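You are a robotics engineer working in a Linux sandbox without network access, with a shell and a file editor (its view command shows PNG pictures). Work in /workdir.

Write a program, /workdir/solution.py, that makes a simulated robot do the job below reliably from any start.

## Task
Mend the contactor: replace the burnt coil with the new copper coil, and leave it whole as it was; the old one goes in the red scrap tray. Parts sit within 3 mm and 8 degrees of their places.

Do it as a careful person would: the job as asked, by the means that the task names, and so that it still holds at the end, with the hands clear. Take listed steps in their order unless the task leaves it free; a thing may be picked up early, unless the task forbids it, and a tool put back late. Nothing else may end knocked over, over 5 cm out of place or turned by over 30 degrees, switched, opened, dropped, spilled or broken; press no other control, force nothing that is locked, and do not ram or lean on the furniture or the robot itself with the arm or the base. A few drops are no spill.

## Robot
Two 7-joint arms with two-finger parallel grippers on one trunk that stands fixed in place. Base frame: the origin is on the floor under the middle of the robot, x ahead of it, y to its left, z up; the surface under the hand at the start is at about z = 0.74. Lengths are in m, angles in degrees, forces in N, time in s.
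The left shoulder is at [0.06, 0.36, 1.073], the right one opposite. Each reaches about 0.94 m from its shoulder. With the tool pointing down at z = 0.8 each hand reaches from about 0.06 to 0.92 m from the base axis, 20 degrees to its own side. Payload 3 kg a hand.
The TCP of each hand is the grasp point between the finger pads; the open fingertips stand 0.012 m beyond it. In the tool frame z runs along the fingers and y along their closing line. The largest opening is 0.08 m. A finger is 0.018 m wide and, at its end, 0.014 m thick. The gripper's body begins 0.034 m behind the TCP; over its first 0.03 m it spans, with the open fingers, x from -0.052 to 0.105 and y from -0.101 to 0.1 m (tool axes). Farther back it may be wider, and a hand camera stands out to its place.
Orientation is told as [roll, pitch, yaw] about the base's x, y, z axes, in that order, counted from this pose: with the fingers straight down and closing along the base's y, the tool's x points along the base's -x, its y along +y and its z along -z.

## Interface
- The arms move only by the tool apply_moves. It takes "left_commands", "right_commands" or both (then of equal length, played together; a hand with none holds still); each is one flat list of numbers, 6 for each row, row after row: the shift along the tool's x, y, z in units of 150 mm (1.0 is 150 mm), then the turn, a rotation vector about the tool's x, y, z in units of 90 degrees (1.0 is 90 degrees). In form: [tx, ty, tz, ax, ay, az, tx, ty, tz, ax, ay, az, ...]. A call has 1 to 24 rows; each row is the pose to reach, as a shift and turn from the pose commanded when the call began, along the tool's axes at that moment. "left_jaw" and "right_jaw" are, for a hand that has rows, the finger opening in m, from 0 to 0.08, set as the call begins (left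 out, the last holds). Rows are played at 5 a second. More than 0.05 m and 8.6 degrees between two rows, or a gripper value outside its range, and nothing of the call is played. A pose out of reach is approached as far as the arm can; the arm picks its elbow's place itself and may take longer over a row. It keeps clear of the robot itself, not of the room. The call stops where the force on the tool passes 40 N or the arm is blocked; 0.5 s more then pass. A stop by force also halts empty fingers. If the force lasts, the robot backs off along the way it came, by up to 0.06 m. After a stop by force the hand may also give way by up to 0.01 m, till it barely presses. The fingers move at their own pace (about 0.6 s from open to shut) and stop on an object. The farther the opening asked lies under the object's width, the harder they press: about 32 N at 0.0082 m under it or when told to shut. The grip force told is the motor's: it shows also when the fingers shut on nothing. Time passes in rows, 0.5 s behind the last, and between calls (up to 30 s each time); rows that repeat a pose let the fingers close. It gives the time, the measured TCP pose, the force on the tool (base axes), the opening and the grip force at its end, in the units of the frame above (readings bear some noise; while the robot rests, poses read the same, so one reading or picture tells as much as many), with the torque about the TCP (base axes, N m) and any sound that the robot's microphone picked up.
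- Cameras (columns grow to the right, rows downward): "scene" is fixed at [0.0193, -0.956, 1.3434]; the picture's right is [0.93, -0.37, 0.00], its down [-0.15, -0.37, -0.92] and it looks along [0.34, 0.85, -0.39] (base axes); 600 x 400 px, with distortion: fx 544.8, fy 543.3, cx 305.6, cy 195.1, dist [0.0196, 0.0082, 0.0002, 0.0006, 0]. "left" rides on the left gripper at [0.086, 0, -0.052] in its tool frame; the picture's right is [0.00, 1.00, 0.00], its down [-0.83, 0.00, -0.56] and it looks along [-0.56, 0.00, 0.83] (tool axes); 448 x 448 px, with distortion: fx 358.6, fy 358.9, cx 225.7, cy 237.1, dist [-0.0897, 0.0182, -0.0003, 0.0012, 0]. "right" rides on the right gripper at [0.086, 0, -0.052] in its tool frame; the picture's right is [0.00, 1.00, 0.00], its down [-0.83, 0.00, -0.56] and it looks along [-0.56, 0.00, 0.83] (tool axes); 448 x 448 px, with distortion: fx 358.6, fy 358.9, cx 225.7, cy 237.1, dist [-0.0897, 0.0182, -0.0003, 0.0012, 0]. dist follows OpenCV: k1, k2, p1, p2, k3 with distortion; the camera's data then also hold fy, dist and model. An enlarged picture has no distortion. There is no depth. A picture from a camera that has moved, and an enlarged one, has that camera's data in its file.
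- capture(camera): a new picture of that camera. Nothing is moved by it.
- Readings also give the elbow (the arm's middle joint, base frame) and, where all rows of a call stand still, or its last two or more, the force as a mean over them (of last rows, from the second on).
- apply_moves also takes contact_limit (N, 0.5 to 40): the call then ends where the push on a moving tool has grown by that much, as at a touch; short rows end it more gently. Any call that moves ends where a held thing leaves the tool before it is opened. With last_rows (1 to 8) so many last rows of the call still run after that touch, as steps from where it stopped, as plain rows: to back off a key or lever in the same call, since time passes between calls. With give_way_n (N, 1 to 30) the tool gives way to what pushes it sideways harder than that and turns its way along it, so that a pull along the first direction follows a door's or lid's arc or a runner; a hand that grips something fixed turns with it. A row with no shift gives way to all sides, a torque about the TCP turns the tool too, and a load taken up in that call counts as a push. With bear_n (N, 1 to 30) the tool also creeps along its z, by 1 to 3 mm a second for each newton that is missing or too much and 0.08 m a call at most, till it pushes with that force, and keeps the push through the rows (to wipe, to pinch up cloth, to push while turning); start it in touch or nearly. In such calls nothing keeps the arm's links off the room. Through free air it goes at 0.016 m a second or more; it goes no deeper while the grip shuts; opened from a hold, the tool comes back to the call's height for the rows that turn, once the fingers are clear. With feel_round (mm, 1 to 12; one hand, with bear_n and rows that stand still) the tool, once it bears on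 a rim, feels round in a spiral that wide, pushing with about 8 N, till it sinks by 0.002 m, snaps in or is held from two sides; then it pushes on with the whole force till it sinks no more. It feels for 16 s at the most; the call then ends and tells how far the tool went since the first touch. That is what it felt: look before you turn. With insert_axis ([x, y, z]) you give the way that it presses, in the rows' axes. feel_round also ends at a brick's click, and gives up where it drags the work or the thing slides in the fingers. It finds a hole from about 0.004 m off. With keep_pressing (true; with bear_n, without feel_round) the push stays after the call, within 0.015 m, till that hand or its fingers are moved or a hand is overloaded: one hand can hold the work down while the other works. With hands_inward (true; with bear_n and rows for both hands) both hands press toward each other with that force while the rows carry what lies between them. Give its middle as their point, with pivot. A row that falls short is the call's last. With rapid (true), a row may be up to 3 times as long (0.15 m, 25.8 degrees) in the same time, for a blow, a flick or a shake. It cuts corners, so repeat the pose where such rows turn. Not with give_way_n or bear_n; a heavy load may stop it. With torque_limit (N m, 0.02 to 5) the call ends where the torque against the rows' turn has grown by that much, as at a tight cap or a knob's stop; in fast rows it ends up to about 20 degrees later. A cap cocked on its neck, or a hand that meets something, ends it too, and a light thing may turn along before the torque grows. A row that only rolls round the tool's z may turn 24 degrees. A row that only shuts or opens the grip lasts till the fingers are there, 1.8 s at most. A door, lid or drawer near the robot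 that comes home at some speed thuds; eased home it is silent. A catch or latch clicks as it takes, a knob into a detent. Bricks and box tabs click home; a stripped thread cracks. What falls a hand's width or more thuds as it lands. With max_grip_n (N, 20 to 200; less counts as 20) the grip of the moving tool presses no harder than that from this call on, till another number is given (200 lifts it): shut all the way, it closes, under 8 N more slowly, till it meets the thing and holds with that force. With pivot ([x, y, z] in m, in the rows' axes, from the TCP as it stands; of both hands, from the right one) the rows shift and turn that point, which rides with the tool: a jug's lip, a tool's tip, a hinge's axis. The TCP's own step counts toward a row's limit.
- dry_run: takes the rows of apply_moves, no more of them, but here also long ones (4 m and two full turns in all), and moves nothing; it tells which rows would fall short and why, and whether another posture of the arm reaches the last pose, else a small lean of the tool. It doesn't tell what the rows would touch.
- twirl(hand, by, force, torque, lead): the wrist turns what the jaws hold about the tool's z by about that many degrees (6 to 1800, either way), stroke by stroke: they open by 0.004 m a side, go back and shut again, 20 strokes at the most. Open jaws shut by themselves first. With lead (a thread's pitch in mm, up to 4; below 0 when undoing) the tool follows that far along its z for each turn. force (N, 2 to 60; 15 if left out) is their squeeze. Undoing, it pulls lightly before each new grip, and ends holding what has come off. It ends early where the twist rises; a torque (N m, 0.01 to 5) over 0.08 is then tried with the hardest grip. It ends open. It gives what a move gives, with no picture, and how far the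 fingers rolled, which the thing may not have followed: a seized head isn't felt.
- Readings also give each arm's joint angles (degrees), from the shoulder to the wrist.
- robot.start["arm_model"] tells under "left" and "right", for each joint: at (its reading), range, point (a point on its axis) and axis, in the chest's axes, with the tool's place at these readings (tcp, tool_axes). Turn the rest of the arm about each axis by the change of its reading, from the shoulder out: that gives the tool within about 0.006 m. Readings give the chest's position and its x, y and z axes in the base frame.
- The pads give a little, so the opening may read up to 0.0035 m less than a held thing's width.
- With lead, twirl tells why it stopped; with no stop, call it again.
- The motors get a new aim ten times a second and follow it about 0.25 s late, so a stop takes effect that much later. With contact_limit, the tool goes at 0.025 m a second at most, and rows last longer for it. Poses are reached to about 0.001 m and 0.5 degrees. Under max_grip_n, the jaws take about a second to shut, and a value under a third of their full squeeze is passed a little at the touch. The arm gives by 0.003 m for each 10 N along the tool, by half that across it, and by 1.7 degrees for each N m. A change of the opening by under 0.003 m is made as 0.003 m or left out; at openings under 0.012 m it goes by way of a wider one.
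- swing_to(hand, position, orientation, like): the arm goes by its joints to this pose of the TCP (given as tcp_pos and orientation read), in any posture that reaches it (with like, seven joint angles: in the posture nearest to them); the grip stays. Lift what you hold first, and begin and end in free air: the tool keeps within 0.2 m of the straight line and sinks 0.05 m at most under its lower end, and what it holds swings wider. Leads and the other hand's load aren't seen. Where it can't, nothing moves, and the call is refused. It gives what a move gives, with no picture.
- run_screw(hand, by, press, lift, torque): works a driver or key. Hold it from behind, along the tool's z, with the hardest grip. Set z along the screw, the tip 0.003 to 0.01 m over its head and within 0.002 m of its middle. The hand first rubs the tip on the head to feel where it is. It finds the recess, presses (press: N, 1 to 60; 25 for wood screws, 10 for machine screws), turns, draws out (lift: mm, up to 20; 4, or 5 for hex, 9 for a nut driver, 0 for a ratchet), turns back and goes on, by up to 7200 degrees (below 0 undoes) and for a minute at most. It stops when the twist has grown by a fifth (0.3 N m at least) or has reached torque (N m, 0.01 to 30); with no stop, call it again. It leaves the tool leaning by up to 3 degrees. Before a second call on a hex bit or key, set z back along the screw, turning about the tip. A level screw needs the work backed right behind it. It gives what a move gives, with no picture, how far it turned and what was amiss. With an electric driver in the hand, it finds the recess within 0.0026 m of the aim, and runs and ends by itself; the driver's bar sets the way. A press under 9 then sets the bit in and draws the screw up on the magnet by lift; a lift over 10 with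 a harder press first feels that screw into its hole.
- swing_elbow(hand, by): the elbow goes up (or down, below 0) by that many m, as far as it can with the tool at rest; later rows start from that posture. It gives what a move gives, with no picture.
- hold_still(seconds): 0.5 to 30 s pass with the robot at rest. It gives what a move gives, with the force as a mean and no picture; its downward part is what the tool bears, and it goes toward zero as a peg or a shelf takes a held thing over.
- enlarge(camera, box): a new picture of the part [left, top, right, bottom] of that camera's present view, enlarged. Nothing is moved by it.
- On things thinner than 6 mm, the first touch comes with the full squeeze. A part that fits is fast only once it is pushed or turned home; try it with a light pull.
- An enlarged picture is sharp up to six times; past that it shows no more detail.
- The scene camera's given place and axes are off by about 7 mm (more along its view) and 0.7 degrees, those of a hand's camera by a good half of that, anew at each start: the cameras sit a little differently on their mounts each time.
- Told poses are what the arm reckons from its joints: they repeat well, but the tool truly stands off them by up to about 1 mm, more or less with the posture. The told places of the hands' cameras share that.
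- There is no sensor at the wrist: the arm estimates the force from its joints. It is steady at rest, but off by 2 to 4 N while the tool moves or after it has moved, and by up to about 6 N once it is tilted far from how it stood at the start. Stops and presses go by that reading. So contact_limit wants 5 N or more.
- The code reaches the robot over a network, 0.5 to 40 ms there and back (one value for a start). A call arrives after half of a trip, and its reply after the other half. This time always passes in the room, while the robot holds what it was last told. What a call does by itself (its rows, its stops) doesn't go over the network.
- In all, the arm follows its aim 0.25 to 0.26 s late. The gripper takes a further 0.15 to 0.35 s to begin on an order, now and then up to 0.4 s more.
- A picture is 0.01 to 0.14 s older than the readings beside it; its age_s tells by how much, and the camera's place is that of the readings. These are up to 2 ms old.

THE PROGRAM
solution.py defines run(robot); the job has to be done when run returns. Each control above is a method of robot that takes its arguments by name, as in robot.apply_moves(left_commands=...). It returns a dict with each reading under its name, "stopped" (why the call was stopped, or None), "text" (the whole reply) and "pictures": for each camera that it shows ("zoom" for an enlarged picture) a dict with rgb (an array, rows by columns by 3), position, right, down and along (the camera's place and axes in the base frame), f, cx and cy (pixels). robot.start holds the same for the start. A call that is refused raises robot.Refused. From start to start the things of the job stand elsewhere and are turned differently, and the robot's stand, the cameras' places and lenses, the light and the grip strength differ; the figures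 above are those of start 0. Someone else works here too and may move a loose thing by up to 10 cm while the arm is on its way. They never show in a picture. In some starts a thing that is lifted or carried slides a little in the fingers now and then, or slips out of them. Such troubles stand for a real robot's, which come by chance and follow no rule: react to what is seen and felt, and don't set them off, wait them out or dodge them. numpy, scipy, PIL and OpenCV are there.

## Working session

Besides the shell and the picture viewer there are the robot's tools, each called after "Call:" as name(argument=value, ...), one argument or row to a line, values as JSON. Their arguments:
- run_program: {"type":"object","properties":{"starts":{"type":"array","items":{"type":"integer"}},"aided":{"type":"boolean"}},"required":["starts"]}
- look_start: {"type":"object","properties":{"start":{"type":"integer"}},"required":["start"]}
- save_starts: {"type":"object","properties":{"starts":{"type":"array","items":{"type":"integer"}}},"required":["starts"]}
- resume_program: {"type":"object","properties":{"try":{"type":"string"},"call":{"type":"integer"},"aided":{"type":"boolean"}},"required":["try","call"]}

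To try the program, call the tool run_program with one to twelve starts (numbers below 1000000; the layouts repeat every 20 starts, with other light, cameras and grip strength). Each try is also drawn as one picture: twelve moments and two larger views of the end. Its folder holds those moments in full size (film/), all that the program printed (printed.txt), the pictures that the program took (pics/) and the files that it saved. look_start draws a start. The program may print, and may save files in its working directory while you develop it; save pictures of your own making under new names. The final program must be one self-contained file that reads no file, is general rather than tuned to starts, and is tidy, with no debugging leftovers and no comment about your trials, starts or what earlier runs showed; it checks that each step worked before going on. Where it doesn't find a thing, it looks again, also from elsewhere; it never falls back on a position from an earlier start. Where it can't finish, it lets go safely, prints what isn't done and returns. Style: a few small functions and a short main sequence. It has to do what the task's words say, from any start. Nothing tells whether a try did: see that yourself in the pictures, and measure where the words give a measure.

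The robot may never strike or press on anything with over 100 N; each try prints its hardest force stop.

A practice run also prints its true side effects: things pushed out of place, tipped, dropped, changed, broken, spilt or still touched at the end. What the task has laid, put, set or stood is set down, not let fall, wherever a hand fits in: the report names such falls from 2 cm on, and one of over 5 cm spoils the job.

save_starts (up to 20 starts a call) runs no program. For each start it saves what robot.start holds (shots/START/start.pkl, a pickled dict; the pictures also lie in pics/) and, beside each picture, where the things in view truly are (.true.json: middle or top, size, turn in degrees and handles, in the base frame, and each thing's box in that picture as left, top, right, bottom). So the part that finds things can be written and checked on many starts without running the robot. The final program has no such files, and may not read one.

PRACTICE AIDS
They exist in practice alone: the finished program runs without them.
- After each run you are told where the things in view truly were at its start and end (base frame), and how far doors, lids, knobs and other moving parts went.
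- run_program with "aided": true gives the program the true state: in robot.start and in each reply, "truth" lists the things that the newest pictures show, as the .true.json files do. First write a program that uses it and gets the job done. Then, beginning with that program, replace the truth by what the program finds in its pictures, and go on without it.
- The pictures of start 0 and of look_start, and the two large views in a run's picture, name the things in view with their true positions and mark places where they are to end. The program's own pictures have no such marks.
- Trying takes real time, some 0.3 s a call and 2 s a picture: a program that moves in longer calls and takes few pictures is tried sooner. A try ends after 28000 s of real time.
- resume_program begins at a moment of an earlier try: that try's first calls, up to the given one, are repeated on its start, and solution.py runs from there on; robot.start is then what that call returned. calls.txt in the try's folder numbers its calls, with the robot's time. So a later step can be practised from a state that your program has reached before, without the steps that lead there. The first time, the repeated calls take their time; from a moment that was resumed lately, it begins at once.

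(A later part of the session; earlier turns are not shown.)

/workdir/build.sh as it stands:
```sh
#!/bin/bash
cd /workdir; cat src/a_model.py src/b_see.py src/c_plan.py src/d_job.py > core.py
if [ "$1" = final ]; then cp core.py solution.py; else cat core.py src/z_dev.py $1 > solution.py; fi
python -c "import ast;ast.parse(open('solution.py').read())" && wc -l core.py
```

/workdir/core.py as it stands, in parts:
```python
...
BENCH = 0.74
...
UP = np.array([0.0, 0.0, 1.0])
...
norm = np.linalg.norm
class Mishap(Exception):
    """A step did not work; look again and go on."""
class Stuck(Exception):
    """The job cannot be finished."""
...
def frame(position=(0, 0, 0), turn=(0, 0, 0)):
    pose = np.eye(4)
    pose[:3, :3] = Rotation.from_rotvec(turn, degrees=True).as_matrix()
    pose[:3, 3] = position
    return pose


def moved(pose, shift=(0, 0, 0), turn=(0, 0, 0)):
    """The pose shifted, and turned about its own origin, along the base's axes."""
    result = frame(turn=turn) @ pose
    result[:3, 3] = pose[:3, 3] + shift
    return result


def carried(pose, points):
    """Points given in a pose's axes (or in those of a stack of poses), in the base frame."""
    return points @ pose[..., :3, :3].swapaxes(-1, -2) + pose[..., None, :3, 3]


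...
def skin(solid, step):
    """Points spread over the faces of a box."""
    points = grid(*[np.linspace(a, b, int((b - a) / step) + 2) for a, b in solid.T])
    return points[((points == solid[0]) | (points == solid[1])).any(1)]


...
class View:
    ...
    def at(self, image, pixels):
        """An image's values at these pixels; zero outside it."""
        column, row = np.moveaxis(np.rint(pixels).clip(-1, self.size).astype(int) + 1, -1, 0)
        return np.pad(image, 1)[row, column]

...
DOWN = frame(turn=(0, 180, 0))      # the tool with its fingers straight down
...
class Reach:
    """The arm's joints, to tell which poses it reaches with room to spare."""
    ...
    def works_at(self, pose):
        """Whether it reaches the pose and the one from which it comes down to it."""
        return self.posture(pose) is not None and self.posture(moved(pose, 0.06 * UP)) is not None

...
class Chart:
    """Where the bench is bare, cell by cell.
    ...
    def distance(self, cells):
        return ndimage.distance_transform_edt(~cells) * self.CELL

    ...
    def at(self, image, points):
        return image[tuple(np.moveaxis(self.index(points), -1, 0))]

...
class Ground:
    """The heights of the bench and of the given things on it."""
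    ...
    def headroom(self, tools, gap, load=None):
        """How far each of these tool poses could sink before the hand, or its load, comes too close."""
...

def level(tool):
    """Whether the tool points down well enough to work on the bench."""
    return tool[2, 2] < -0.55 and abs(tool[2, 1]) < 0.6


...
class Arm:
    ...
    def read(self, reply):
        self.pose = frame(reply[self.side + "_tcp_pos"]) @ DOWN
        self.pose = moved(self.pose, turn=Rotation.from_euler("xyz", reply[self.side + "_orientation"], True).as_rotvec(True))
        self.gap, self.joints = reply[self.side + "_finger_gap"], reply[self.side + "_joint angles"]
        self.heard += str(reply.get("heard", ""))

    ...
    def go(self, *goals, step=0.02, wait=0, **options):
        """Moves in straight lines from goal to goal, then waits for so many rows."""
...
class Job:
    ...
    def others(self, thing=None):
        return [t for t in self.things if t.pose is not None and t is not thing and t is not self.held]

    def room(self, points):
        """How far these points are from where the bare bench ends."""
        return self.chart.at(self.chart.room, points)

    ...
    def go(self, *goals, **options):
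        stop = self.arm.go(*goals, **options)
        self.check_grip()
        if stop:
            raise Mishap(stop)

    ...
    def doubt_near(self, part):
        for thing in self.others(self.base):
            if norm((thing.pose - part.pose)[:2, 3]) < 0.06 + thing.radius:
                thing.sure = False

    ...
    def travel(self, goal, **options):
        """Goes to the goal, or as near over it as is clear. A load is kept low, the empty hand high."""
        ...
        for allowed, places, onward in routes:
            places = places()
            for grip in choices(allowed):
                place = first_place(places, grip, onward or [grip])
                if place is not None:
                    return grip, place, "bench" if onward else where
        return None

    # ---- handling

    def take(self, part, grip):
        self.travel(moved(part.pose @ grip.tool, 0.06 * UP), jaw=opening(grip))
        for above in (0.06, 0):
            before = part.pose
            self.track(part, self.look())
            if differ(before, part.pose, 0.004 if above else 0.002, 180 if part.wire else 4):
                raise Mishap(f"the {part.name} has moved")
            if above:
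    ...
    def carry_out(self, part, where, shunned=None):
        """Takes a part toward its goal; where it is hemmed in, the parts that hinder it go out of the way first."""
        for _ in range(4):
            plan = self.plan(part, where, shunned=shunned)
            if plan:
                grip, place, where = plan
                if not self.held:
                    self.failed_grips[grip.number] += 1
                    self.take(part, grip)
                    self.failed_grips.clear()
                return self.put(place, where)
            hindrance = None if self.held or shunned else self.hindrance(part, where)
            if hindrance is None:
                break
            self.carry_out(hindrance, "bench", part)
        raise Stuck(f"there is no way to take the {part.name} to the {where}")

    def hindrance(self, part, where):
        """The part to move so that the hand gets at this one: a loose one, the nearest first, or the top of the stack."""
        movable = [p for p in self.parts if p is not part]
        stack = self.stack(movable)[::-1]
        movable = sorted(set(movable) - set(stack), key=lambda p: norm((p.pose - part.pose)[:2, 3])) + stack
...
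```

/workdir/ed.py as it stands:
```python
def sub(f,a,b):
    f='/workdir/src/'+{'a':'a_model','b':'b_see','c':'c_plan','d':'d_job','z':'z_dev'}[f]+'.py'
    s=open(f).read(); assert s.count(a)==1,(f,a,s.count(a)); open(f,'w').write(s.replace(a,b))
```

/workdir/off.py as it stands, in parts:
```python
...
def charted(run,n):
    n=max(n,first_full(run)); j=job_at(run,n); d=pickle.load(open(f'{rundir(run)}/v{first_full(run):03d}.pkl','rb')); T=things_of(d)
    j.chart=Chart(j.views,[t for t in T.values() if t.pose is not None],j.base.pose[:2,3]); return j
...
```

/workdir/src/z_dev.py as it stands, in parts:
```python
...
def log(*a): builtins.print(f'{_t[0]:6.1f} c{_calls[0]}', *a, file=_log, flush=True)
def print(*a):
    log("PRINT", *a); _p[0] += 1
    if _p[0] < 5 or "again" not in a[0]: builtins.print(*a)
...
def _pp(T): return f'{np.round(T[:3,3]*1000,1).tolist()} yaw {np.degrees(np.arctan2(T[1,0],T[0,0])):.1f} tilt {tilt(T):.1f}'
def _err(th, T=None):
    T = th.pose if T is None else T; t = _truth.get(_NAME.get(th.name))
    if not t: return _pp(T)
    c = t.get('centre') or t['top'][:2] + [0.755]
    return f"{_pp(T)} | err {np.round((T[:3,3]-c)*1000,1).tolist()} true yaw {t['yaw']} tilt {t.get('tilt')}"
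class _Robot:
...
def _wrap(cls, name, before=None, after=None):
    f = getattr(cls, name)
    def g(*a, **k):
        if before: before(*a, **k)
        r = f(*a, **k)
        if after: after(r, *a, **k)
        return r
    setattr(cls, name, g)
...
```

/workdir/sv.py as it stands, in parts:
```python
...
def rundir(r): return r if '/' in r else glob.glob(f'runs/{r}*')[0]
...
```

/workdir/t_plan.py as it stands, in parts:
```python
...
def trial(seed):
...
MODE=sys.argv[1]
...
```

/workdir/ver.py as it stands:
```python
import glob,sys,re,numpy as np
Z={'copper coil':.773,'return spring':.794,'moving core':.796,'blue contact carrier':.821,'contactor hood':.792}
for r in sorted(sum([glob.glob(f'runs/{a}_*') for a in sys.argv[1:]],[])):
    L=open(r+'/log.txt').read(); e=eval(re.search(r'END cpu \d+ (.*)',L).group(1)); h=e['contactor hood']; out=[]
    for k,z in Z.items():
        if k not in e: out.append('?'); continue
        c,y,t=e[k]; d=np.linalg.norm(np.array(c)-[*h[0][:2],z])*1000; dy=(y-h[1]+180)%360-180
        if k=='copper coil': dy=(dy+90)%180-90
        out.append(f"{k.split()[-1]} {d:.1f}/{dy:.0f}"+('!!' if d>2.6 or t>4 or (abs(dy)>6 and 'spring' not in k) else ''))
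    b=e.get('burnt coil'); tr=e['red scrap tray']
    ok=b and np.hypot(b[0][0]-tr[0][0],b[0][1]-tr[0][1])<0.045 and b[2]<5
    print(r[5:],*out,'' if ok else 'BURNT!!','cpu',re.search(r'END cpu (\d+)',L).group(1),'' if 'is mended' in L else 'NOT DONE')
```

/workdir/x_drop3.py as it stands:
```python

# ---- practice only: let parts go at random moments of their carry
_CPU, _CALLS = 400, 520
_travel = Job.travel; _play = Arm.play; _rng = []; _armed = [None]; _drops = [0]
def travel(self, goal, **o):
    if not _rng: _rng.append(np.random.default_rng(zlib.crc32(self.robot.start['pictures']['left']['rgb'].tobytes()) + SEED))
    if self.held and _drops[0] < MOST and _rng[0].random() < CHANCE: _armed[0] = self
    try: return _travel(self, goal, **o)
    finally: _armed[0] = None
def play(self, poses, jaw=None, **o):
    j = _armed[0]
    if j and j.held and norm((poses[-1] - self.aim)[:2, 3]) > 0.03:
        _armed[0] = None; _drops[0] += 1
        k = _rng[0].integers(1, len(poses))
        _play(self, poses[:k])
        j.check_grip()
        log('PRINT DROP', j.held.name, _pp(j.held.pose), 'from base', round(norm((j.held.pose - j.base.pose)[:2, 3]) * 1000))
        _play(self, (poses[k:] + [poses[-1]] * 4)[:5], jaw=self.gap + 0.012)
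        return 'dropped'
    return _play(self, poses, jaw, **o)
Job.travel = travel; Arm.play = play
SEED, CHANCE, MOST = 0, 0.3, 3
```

View /workdir/pics/m.png

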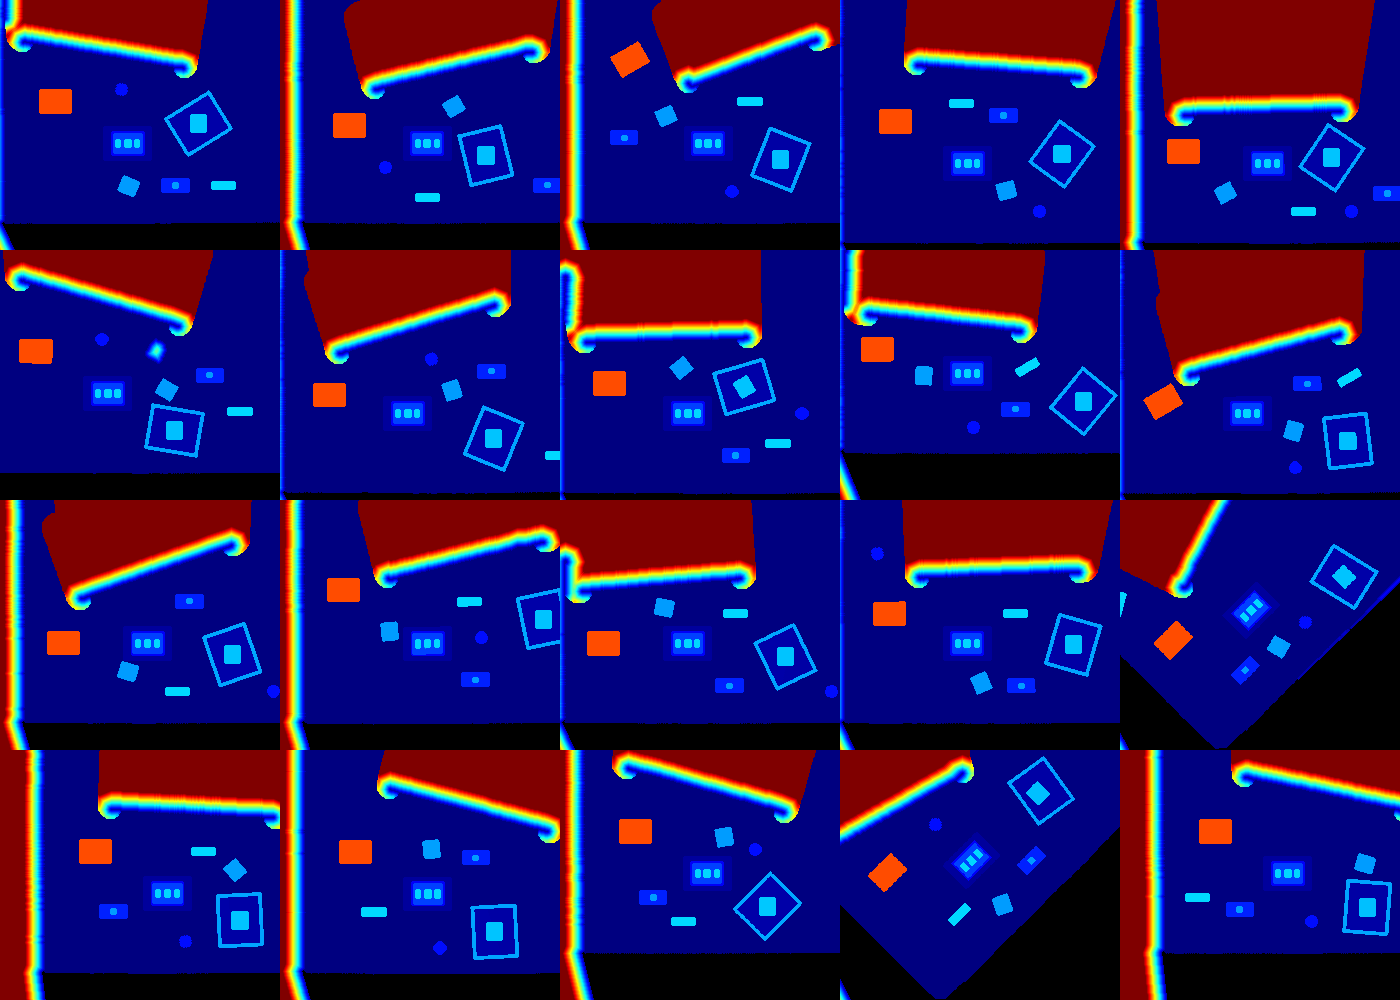

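```bash
cd /workdir && cat > e1.py <<'E'
from ed import sub
sub('c','''        self.padded = self.widened + 0.014 * (self.widened > BENCH)     # a load may slide down in the fingers
''','')
sub('c','(load, self.padded)','(load, self.widened)')
sub('d','''(0.016 if self.held else 0.025)''','''(0.018 if self.held else 0.025)''')
sub('d','''        """How high these tool poses have to be for the hand and its load to pass over everything."""''','''        """How high these tool poses have to be for the hand to pass over everything, even if its load slides down."""''')
sub('d','(out - 0.33) / 0.11','(out - 0.32) / 0.08')
sub('d','merit = room - 0.5 * norm(','merit = room - 2.5 * norm(')
sub('d','abs(turn) / 1500 - merit[k]','abs(turn) / 1000 - merit[k]')
E
PYTHONPATH=. python e1.py && ./build.sh && python t_park.py
```

```text
1236 core.py
runs/025_start75 True [False, True, True, True, True]
hood dist [0.17  0.208 0.215] room [0.034 0.067 0.085] gap [0.047 0.093 0.095]
carrier dist [0.138 0.15  0.223] room [0.045 0.07  0.12 ] gap [0.034 0.045 0.049]
core dist [0.134 0.142 0.29 ] room [0.038 0.061 0.128] gap [0.035 0.043 0.049]
spring dist [0.128 0.137 0.285] room [0.047 0.064 0.182] gap [0.029 0.044 0.056]
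```

View /workdir/pics/m.png

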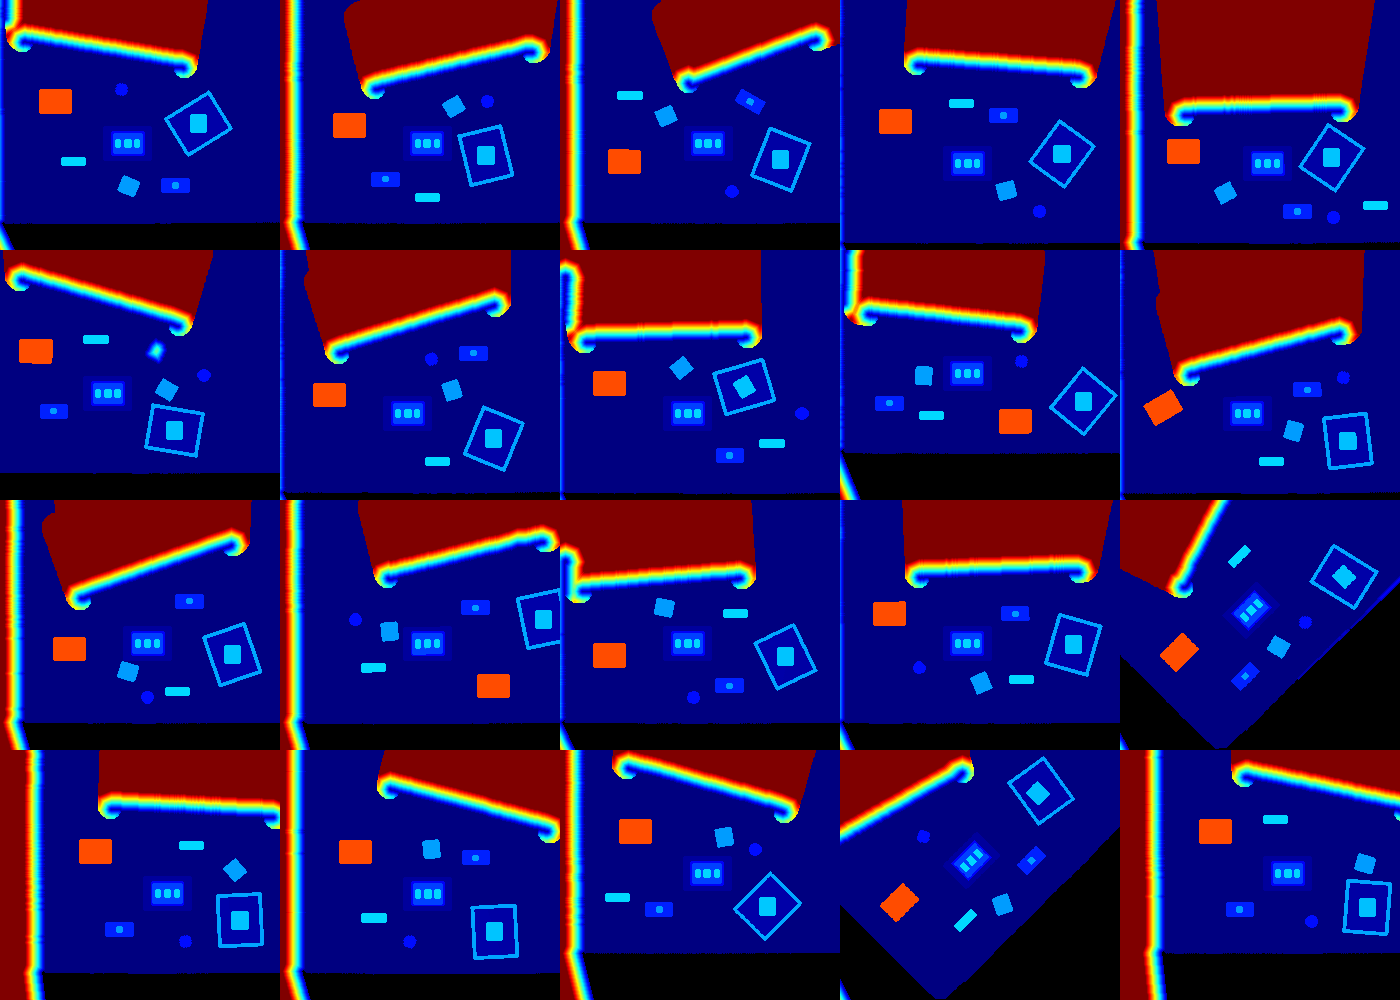

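```bash
cd /workdir && cat t_plan.py
```

```text
# offline: can the planner bring a fallen part back?  ideal execution
from off import *
import multiprocessing as mp, collections
RUNS=sorted(glob.glob('runs/019_*')+glob.glob('runs/018_*')+glob.glob('runs/017_start[12356]')+glob.glob('runs/020_start4[23468]'))
def collides(j,part):
    pts=carried(part.pose,np.vstack([skin(s,0.004) for s in part.solids]))
    g=Ground(j.chart,j.others(part)); return (pts[:,2]-j.chart.at(g.heights,pts)<-0.001).any()
def trial(seed):
    rng=np.random.default_rng(seed); run=RUNS[rng.integers(len(RUNS))]
    ns=sorted(int(f[-7:-4]) for f in glob.glob(run+'/v*.pkl'))
    held=[n for n in ns if pickle.load(open(f'{run}/v{n:03d}.pkl','rb'))['held']]
    n=held[rng.integers(len(held))]; j=charted(run,n); name=pickle.load(open(f'{run}/v{n:03d}.pkl','rb'))['held']
    part=[t for t in j.things if t.name==name][0]
    if MODE=='moved':
        # the moment before a loose part is taken
        lines=[l for l in open(run+'/log.txt') if 'follow' in l]
        firsts=[int(re.search(r'follow v(\d+)',a).group(1)) for a,b,c in zip(lines,lines[1:],lines[2:]) if 'HELD' in c and 'HELD' not in a+b]
        while True:
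            n=firsts[rng.integers(len(firsts))]; j=charted(run,n); name=pickle.load(open(f'{run}/v{n+2:03d}.pkl','rb'))['held']
            part=[t for t in j.things if t.name==name][0]
            if not j.on_base(part) and (part is j.parts[0] or rng.random()<0.5): break
    p0=part.pose.copy()
    for _ in range(200):
        k=rng.integers(len(part.rests)) if MODE=='tumble' else 0
        a=rng.uniform(0,7); r=rng.uniform(0.05,0.2) if MODE=='tumble' else rng.uniform(0.04,0.1)
        c=j.base.pose[:2,3] if MODE=='tumble' else p0[:2,3]
        part.pose=moved(part.rests[k],(c[0]+r*np.cos(a),c[1]+r*np.sin(a),BENCH),UP*(rng.uniform(0,360) if MODE=='tumble' else yaw_of(p0)+rng.uniform(-20,20)))
        if not collides(j,part) and j.chart.at(j.chart.room,part.pose[:3,3])>part.radius: break
    start=f'{run} v{n} {part.name} rest {k} {pp(part.pose)} r {r:.3f}'
    moves=[]; j.snapped=False
    def take(p,g): j.held,j.grip=p,g
    def put(place,where):
        p=j.held; p.pose=place; j.held=None; moves.append(f'{p.name[:4]}>{where[0]}{int(tilt(place))}c{j.grip.cost:.0f}')
        if p is j.hood: j.snapped=where=='seat'
    j.take,j.put=take,put; t0=time.process_time()
    try:
        for _ in range(22):
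            m=j.next_move()
            if not m: return True,part.name,k,start,moves,time.process_time()-t0
            j.carry_out(*m)
        why='loop'
    except Stuck as e: why=str(e)
    return False,part.name,k,start+' '+why,moves,time.process_time()-t0
MODE=sys.argv[1]
if __name__=='__main__':
    N=int(sys.argv[2])
    with mp.Pool() as P: R=P.map(trial,range(N),1)
    C=collections.defaultdict(list)
    for s,r in enumerate(R):
        C[r[1],int(r[2])].append(r[0])
    print({k:f'{sum(v)}/{len(v)}' for k,v in sorted(C.items())},'ok',sum(r[0] for r in R),'of',N,'max cpu',round(max(r[5] for r in R)))
    for s,r in [(s,r) for s,r in enumerate(R) if not r[0]][:int(sys.argv[3])]: print(s,r[3][5:],' '.join(r[4][-5:]),round(r[5]))
```

```bash
cd /workdir && sed -i "s#^RUNS=.*#RUNS=sorted(glob.glob('runs/025_*')+glob.glob('runs/026_*'))#" t_plan.py && time python t_plan.py tumble 200 30 | cut -c1-210
```

```text
Still running in the background as job /tmp/bash_jobs.1000/11fb57f39424 (pid 7551).
```

```bash
cat /tmp/bash_jobs.1000/11fb57f39424/stdout /tmp/bash_jobs.1000/11fb57f39424/stderr
```

```text
{('burnt coil', 0): '2/2', ('burnt coil', 1): '4/4', ('burnt coil', 2): '6/9', ('burnt coil', 3): '4/4', ('carrier', 0): '9/9', ('carrier', 1): '11/11', ('carrier', 2): '7/7', ('carrier', 3): '7/7', ('carrier',
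13 026_start92 v51 carrier rest 4 [566.4, 133.6, 754.8] yaw 112.9 tilt 155.7 r 0.093 there is no way to take the carrier to the seat  2
25 026_start83 v17 carrier rest 4 [495.3, 234.7, 754.8] yaw -179.3 tilt 155.7 r 0.105 there is no way to take the carrier to the seat core>s0c0 hood>b0c0 hood>b0c0 hood>b0c0 hood>b0c0 7
54 025_start78 v21 core rest 1 [556.0, 201.5, 748.0] yaw 31.0 tilt 90.0 r 0.137 there is no way to take the core to the seat spri>s0c0 hood>b0c0 hood>b0c0 hood>b0c0 hood>b0c0 5
68 025_start82 v29 burnt coil rest 2 [613.4, 123.7, 757.9] yaw 111.9 tilt 90.0 r 0.132 there is no way to take the burnt coil to the tray  3
81 025_start72 v29 burnt coil rest 2 [510.4, 188.8, 757.9] yaw 153.9 tilt 90.0 r 0.110 there is no way to take the burnt coil to the tray hood>b0c0 hood>b0c0 hood>b0c0 hood>b0c0 6
107 025_start73 v35 new coil rest 1 [586.2, 135.8, 759.9] yaw -3.8 tilt 90.0 r 0.112 there is no way to take the new coil to the seat  2
113 025_start77 v13 hood rest 3 [515.5, 249.8, 780.0] yaw -14.6 tilt 180.0 r 0.142 loop hood>b180c65 hood>b180c65 hood>b180c65 hood>b180c65 hood>b180c65 433
139 025_start81 v37 burnt coil rest 2 [604.4, 137.2, 757.9] yaw -38.9 tilt 90.0 r 0.128 there is no way to take the burnt coil to the tray  3
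187 026_start84 v25 spring rest 1 [634.3, 177.6, 753.0] yaw 176.6 tilt 90.0 r 0.152 there is no way to take the spring to the seat burn>t0c0 new >s0c0 1

real	10m20.067s
user	17m5.386s
sys	0m42.914s
```

```bash
cd /workdir && cat > e1.py <<'E'
from ed import sub
sub('d','merit = room - 2.5 * norm(','merit = room - (0.5 if shunned else 2.5) * norm(')
sub('d','''    # ---- handling
''','''    def way_out(self, part):
        """How to slide a hemmed-in part into the open: where the fingers come down, how wide, and the shift."""
        crowded, ground = Ground(self.chart, self.others()), Ground(self.chart, self.others(part))
        body = carried(part.pose, np.vstack([skin(solid, 0.006) for solid in part.solids]))
        foot, top = body[:, 2].min(), body[:, 2].max()
        space = self.chart.distance((ground.heights > foot + 0.003) | (self.chart.room == 0))

        def elbow_room(shift):
            out = norm((body + shift)[:, :2] - self.reach.shoulder, axis=1)
            return np.min([self.chart.at(space, body + shift), 0.83 - out, out - 0.26])

        shifts = [frame(turn=UP * angle)[:3, 0] * far for angle in range(0, 360, 15) for far in (0.03, 0.06, 0.09)]
        for shift in sorted(shifts, key=lambda shift: 0.2 * norm(shift) - elbow_room(shift)):
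            steps = np.linspace(0, 1, 7)[1:, None] * shift
            if foot > BENCH + 0.02 or elbow_room(shift) < elbow_room(0) + 0.008 or min(map(elbow_room, steps[1:])) <= min(0, elbow_room(0)):
                continue
            for tool, gap in holds(body, shift):
                tool = moved(tool, UP * (0.003 - crowded.headroom(tool, gap)))
                path = np.array([moved(tool, step) for step in steps])
                if (tool[2, 3] < top + 0.004 and ground.headroom(path, gap).min() > 0.001
                        and self.reach.works_at(tool) and self.reach.works_at(path[-1])):
                    return tool, gap, shift
        return None

    # ---- handling

    def drag(self, part, tool, gap, shift):
        self.travel(moved(tool, 0.06 * UP), jaw=gap)
        if not self.arm.go(tool, step=0.005, wait=1, contact_limit=7):
            self.arm.go(jaw=0, wait=7, max_grip_n=20)
            self.arm.go(moved(tool, shift), step=0.005, wait=1, contact_limit=10)
            self.arm.go(jaw=gap, wait=5)
            part.pose = moved(part.pose, (self.arm.pose - tool)[:3, 3])
        self.arm.go(moved(self.arm.aim, 0.06 * UP), step=0.015)
        self.doubt_near(part)
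''')
sub('d','''            self.carry_out(hindrance, "bench", part)
        raise Stuck(f"there is no way to take the {part.name} to the {where}")
''','''            self.carry_out(hindrance, "bench", part)
        way = None if self.held else self.way_out(part)
        if way is None:
            raise Stuck(f"there is no way to take the {part.name} to the {where}")
        self.drag(part, *way)
        raise Mishap(f"the {part.name} had to be drawn into the open first")
''')
sub('c','''def level(tool):''','''def holds(body, shift):
    """Tool poses and gaps to slide a body of points: fingers on both its sides, or else shut and behind it."""
    middle, ahead = (body.min(0) + body.max(0)) / 2, shift / norm(shift)
    behind = middle - ahead * (((middle - body) @ ahead).max() + 0.02)
    turns = [frame(turn=UP * heading) @ DOWN @ frame(turn=(0, lean, 0)) for lean in (0, 25, -25) for heading in range(0, 360, 15)]
    for axes in sorted(turns, key=lambda axes: np.ptp(body @ axes[:3, 1])):
        width = np.ptp(body @ axes[:3, 1])
        for aside in (0, 0.004, -0.004, 0.008, -0.008) * int(width < 0.074):
            yield moved(axes, middle + aside * axes[:3, 0]), min(0.08, width + 0.014)
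    for axes in turns:
        yield moved(axes, behind), 0


def level(tool):''')
E
PYTHONPATH=. python e1.py && ./build.sh && python - <<'E'
s=open('t_plan.py').read()
s=s.replace("    j.take,j.put=take,put;","    def drag(p,tool,gap,shift): p.pose=moved(p.pose,shift); moves.append(f'DRAG{gap*1000:.0f}/{norm(shift)*1000:.0f}')\n    j.drag=drag\n    j.take,j.put=take,put;")
s=s.replace("            j.carry_out(*m)\n","            try: j.carry_out(*m)\n            except Mishap: pass\n            if time.process_time()-t0>90: break\n")
s=s.replace("""    start=f'{run}""","""    if MODE=='tumble' and seed>=1000:   # slide it on until it touches something
        a=rng.uniform(0,7); d=np.array([np.cos(a),np.sin(a),0])*0.002; g=Ground(j.chart,j.others(part)); S=np.vstack([skin(s,0.004) for s in part.solids])
        for _ in range(80):
            pts=carried(moved(part.pose,d),S)
            if (pts[:,2]-j.chart.at(g.heights,pts)<-0.001).any() or j.room(pts).min()==0: break
            part.pose=moved(part.pose,d)
        else: return trial(seed+10000)
        if j.room(pts).min()==0 and j.chart.at(j.chart.hills,pts+5*d).max()==BENCH: return trial(seed+10000)
        part.pose=moved(part.pose,d)
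    start=f'{run}""")
s=s.replace("""    N=int(sys.argv[2])
    with mp.Pool() as P: R=P.map(trial,range(N),1)""","""    seeds=eval(sys.argv[2]); N=len(seeds)
    with mp.Pool() as P: R=P.map(trial,seeds,1)""")
s=s.replace("for s,r in [(s,r) for s,r in enumerate(R) if not r[0]][:int(sys.argv[3])]: print(s,r[3][5:],' '.join(r[4][-5:]),round(r[5]))","for s,r in [(s,r) for s,r in zip(seeds,R) if not r[0] or 'DRAG' in str(r[4])][:int(sys.argv[3])]: print(s,r[0],r[3][5:].replace('there is no way to take the','NO WAY'),' '.join(r[4][:4]),round(r[5]))")
s=s.replace("print({k:f'{sum(v)}/{len(v)}' for k,v in sorted(C.items())},'ok'","print('ok'")
open('t_plan.py','w').write(s)
E
export OMP_NUM_THREADS=1 OPENBLAS_NUM_THREADS=1; time python t_plan.py tumble "[13,25,54,68,81,107,139,187]+list(range(1000,1040))" 40 | cut -c1-200
```

```text
1287 core.py
ok 43 of 48 max cpu 7
13 False 026_start92 v51 carrier rest 4 [566.4, 133.6, 754.8] yaw 112.9 tilt 155.7 r 0.093 NO WAY carrier to the seat DRAG77/30 3
68 False 025_start82 v29 burnt coil rest 2 [613.4, 123.7, 757.9] yaw 111.9 tilt 90.0 r 0.132 NO WAY burnt coil to the tray DRAG47/30 5
107 True 025_start73 v35 new coil rest 1 [586.2, 135.8, 759.9] yaw -3.8 tilt 90.0 r 0.112 DRAG44/60 new >b0c36 new >s0c0 spri>s0c0 3
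139 True 025_start81 v37 burnt coil rest 2 [604.4, 137.2, 757.9] yaw -38.9 tilt 90.0 r 0.128 DRAG46/60 burn>t89c55 new >s0c0 spri>s0c0 4
187 False 026_start84 v25 spring rest 1 [634.3, 177.6, 753.0] yaw 176.6 tilt 90.0 r 0.152 NO WAY spring to the seat burn>t0c0 new >s0c0 DRAG36/60 2
1010 True 026_start87 v17 carrier rest 3 [696.0, 85.8, 753.0] yaw -54.4 tilt 137.0 r 0.197 core>b0c0 spri>b0c0 burn>t0c0 new >s0c0 4
1011 True 026_start90 v13 hood rest 2 [703.3, -58.4, 777.7] yaw 66.0 tilt 90.0 r 0.134 carr>b0c0 core>b0c0 spri>b0c0 burn>t0c0 4
1013 True 025_start74 v45 core rest 1 [437.0, 38.4, 748.0] yaw -103.6 tilt 90.0 r 0.117 DRAG49/90 core>b89c43 core>b0c36 core>s0c0 2
1029 True 026_start87 v33 new coil rest 1 [705.3, 172.4, 759.9] yaw -15.8 tilt 90.0 r 0.168 DRAG50/90 new >b89c40 new >b0c26 new >s0c0 3
1030 False 025_start79 v33 spring rest 0 [634.2, 43.4, 747.0] yaw 14.9 tilt 0.0 r 0.094 NO WAY spring to the seat burn>t0c0 new >s0c0 4
1033 True 026_start85 v45 carrier rest 2 [874.3, 130.3, 771.7] yaw -160.1 tilt 90.0 r 0.144 DRAG46/90 carr>b0c20 carr>s0c0 hood>s0c0 2
1035 False 025_start75 v25 spring rest 1 [397.5, 375.7, 753.0] yaw 113.6 tilt 90.0 r 0.164 NO WAY spring to the seat burn>t0c0 new >b0c5 new >s0c0 5
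1037 True 025_start80 v25 spring rest 1 [513.3, 243.1, 753.0] yaw -65.1 tilt 90.0 r 0.115 burn>t0c0 new >s0c0 hood>b0c0 hood>b0c0 6
real	1m26.368s
user	2m37.731s
sys	0m7.189s
```

```bash
cd /workdir && export OMP_NUM_THREADS=1 OPENBLAS_NUM_THREADS=1; python t_why.py tumble 13 68 187 1030 1035 | cut -c1-220
```

```text
13 carrier [592.4, 118.6, 754.8] yaw 112.9 tilt 155.7 level 440 clear 0 bare 0 reach 0 hill 0.0 room 0.055 ['DRAG77/30']
68 burnt coil [592.2, 102.5, 757.9] yaw 111.9 tilt 90.0 level 322 clear 0 bare 0 reach 0 hill 0.0 room 0.074 ['DRAG47/30']
187 spring [591.9, 135.1, 753.0] yaw 176.6 tilt 90.0 level 184 clear 0 bare 0 reach 0 hill 0.0 room 0.068 ['burn>t0c0', 'new >s0c0', 'DRAG36/60']
1030 spring [634.2, 43.4, 747.0] yaw 14.9 tilt 0.0 level 376 clear 0 bare 0 reach 0 hill 0.0 room 0.015 ['burn>t0c0', 'new >s0c0']
1035 spring [397.5, 375.7, 753.0] yaw 113.6 tilt 90.0 level 184 clear 0 bare 0 reach 0 hill 0.0 room 0.015 ['burn>t0c0', 'new >b0c5', 'new >s0c0']
```

View /workdir/pics/m.png

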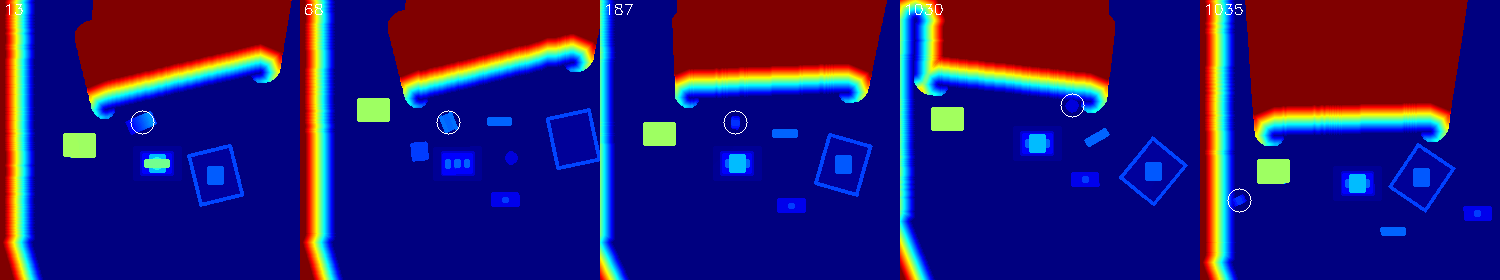

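```bash
cd /workdir && cat > e1.py <<'E'
from ed import sub
sub('d','''        space = self.chart.distance((ground.heights > foot + 0.003) | (self.chart.room == 0))
''','''        space = np.minimum(self.chart.distance(ground.heights > foot + 0.003), 0.3 * self.chart.room)
''')
sub('d','for far in (0.03, 0.06, 0.09)]','for far in (0.03, 0.06, 0.1, 0.14)]')
sub('d','0.2 * norm(shift) - elbow_room(shift)','0.1 * norm(shift) - elbow_room(shift)')
sub('d','elbow_room(shift) < elbow_room(0) + 0.008','elbow_room(shift) < elbow_room(0) + 0.004')
sub('d','np.linspace(0, 1, 7)[1:, None]','np.linspace(0, 1, 9)[1:, None]')
sub('c','for lean in (0, 25, -25)','for lean in (0, 20, -20, 40, -40)')
E
PYTHONPATH=. python e1.py && ./build.sh; export OMP_NUM_THREADS=1 OPENBLAS_NUM_THREADS=1; time python t_plan.py tumble "[13,68,187,1030,1035]+list(range(1040,1160))" 40 | grep -v True | cut -c1-200
```

```text
1287 core.py
ok 122 of 125 max cpu 10
13 False 026_start92 v51 carrier rest 4 [566.4, 133.6, 754.8] yaw 112.9 tilt 155.7 r 0.093 NO WAY carrier to the seat  2
1030 False 025_start79 v33 spring rest 0 [634.2, 43.4, 747.0] yaw 14.9 tilt 0.0 r 0.094 NO WAY spring to the seat burn>t0c0 new >s0c0 7
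1035 False 025_start75 v25 spring rest 1 [397.5, 375.7, 753.0] yaw 113.6 tilt 90.0 r 0.164 NO WAY spring to the seat burn>t0c0 new >b0c5 new >s0c0 9
real	3m31.667s
user	6m38.279s
sys	0m15.966s
```

```bash
cd /workdir && tail -3 runs/027_start41/calls.txt | cut -c1-150; tail -2 runs/027_start44/calls.txt | cut -c1-150; cat > mk_resume.py <<'E'
# writes x_res.py: restores the Job's beliefs from a logged view instead of get_bearings
from off import *
import base64,zlib
run=sys.argv[1]; n=int(sys.argv[2]) if len(sys.argv)>2 else max(int(f[-7:-4]) for f in glob.glob(rundir(run)+'/v*.pkl'))
j=charted(run,n)
S=dict(poses={t.name:t.pose for t in j.things},mount=j.mount,tint=j.tint,room=np.float32(j.chart.room),hills=j.chart.hills,start={k:v for k,v in j.robot.start.items() if k in('arm_model','chest position','chest axes')})
open('x_res.py','w').write('''
import base64
_S = pickle.loads(zlib.decompress(base64.b64decode(%r)))
_R = Reach.__init__
Reach.__init__ = lambda s, start: _R(s, _S['start'])
def _gb(j):
    for t in j.things: t.pose, t.sure = _S['poses'][t.name], True
    j.mount[:], j.tint, j.snapped = _S['mount'], _S['tint'], False
    j.chart = Chart.__new__(Chart); j.chart.room, j.chart.hills = _S['room'], _S['hills']
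Job.get_bearings = _gb
''' % base64.b64encode(zlib.compress(pickle.dumps(S))).decode())
E
cat >> src/z_dev.py <<'E'
_wrap(Job, 'drag', before=lambda j, p, tool, gap, shift: log('PRINT DRAG', p.name, _err(p), 'tool', _pp(tool), 'gap', round(gap, 3), np.round(shift, 3)))
E
python mk_resume.py 027_start41 && ./build.sh x_res.py
```

```text
296 656.0 s apply_moves
297 656.0 s enlarge
298 659.2 s apply_moves
176 312.7 s enlarge
177 315.2 s apply_moves
1287 core.py
```

Call:
resume_program(
  try="027_start41",
  call=298,
  aided=true,
)

```text
start 41: the program ran to its end; ended at 869 s after 120 calls; force stops 0; side effects: none; picture: runs/028_start41/film.png
truly, at the start (base frame, m): copper coil middle [0.419, 0.128, 0.754], turned -17.0 degrees; contactor hood middle [0.49, 0.08, 0.792], turned -90.0 degrees; red scrap tray top [0.461, -0.132, 0.744], turned -71.0 degrees; leaflet middle [0.758, 0.086, 0.873], turned -71.0 degrees; red scrap tray middle [0.461, -0.132, 0.755], turned -71.0 degrees
truly, at the end (base frame, m): contactor hood middle [0.49, 0.08, 0.792], turned -90.0 degrees; burnt coil middle [0.467, -0.138, 0.762], turned -100.0 degrees; red scrap tray top [0.467, -0.139, 0.744], turned -71.0 degrees; red scrap tray middle [0.467, -0.139, 0.755], turned -71.0 degrees; leaflet middle [0.758, 0.086, 0.873], turned -71.0 degrees
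Trying again: the spring had to be drawn into the open first.
The contactor is mended and the burnt coil is in the scrap tray.
```

```bash
cd /workdir && grep -E "PRINT|found|truth moved|PLAN|txt" runs/028_start41/log.txt | cut -c1-230 | head -14; python ver.py 028; sed -i 's/\[:5\], jaw/[:3], jaw/' x_drop3.py; sed -i 's/^SEED, CHANCE, MOST = .*/SEED, CHANCE, MOST = 1, 0.35, 4/' x_drop3.py; ./build.sh x_drop3.py
```

```text
 660.2 c1 PRINT NO PLAN spring seat
 660.2 c1 PRINT DRAG spring [419.8, -83.7, 753.2] yaw 12.0 tilt 87.6 tool [418.8, -80.0, 768.7] yaw 105.0 tilt 160.0 gap 0.041 [0.03  0.052 0.   ]
 677.3 c7 PRINT Trying again: the spring had to be drawn into the open first.
 690.3 c15   found spring [449.3, -32.2, 752.9] yaw 19.4 tilt 87.6 | err [-0.7, -0.2, -0.1] true yaw -161.0 tilt 90
 710.1 c22   found core [368.8, 5.0, 757.1] yaw 89.6 tilt 0.0 | err [-1.2, -0.0, 0.1] true yaw -90.0 tilt 0
 721.1 c29   found scrap tray [465.4, -137.9, 754.4] yaw -71.1 tilt 0.1 | err [-1.6, 1.1, -0.6] true yaw -71.0 tilt 0
 721.1 c29 PLAN spring seat -> bench cost 29.5 [354.1, -69.9, 747.0] yaw -44.6 tilt 0.0 cpu 15
 762.5 c52   found spring [354.4, -69.6, 747.0] yaw 42.0 tilt 0.0 | err [-1.6, -0.6, 0.0] true yaw -157.0 tilt 0
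 762.5 c52 PLAN spring seat -> seat cost 0.0 [489.1, 80.1, 794.0] yaw 89.8 tilt 0.0 cpu 17
 785.4 c67 PLAN core seat -> seat cost 0.0 [489.1, 80.2, 796.0] yaw 89.8 tilt 0.0 cpu 18
 808.2 c82 PLAN carrier seat -> seat cost 0.0 [489.0, 80.4, 821.0] yaw 89.8 tilt 0.0 cpu 20
 830.5 c97 PLAN hood seat -> seat cost 0.0 [489.1, 80.1, 792.0] yaw 89.8 tilt 0.0 cpu 21
 856.8 c111      txt ['heard: snap'] [0.4897, 0.0713, 0.8327] 0.0536
 868.0 c119 PRINT The contactor is mended and the burnt coil is in the scrap tray.
028_start41 coil 0.0/0 spring 0.0/-19 core 1.0/0 carrier 1.0/0 hood 0.0/0 BURNT!! cpu 23 
1287 core.py
```

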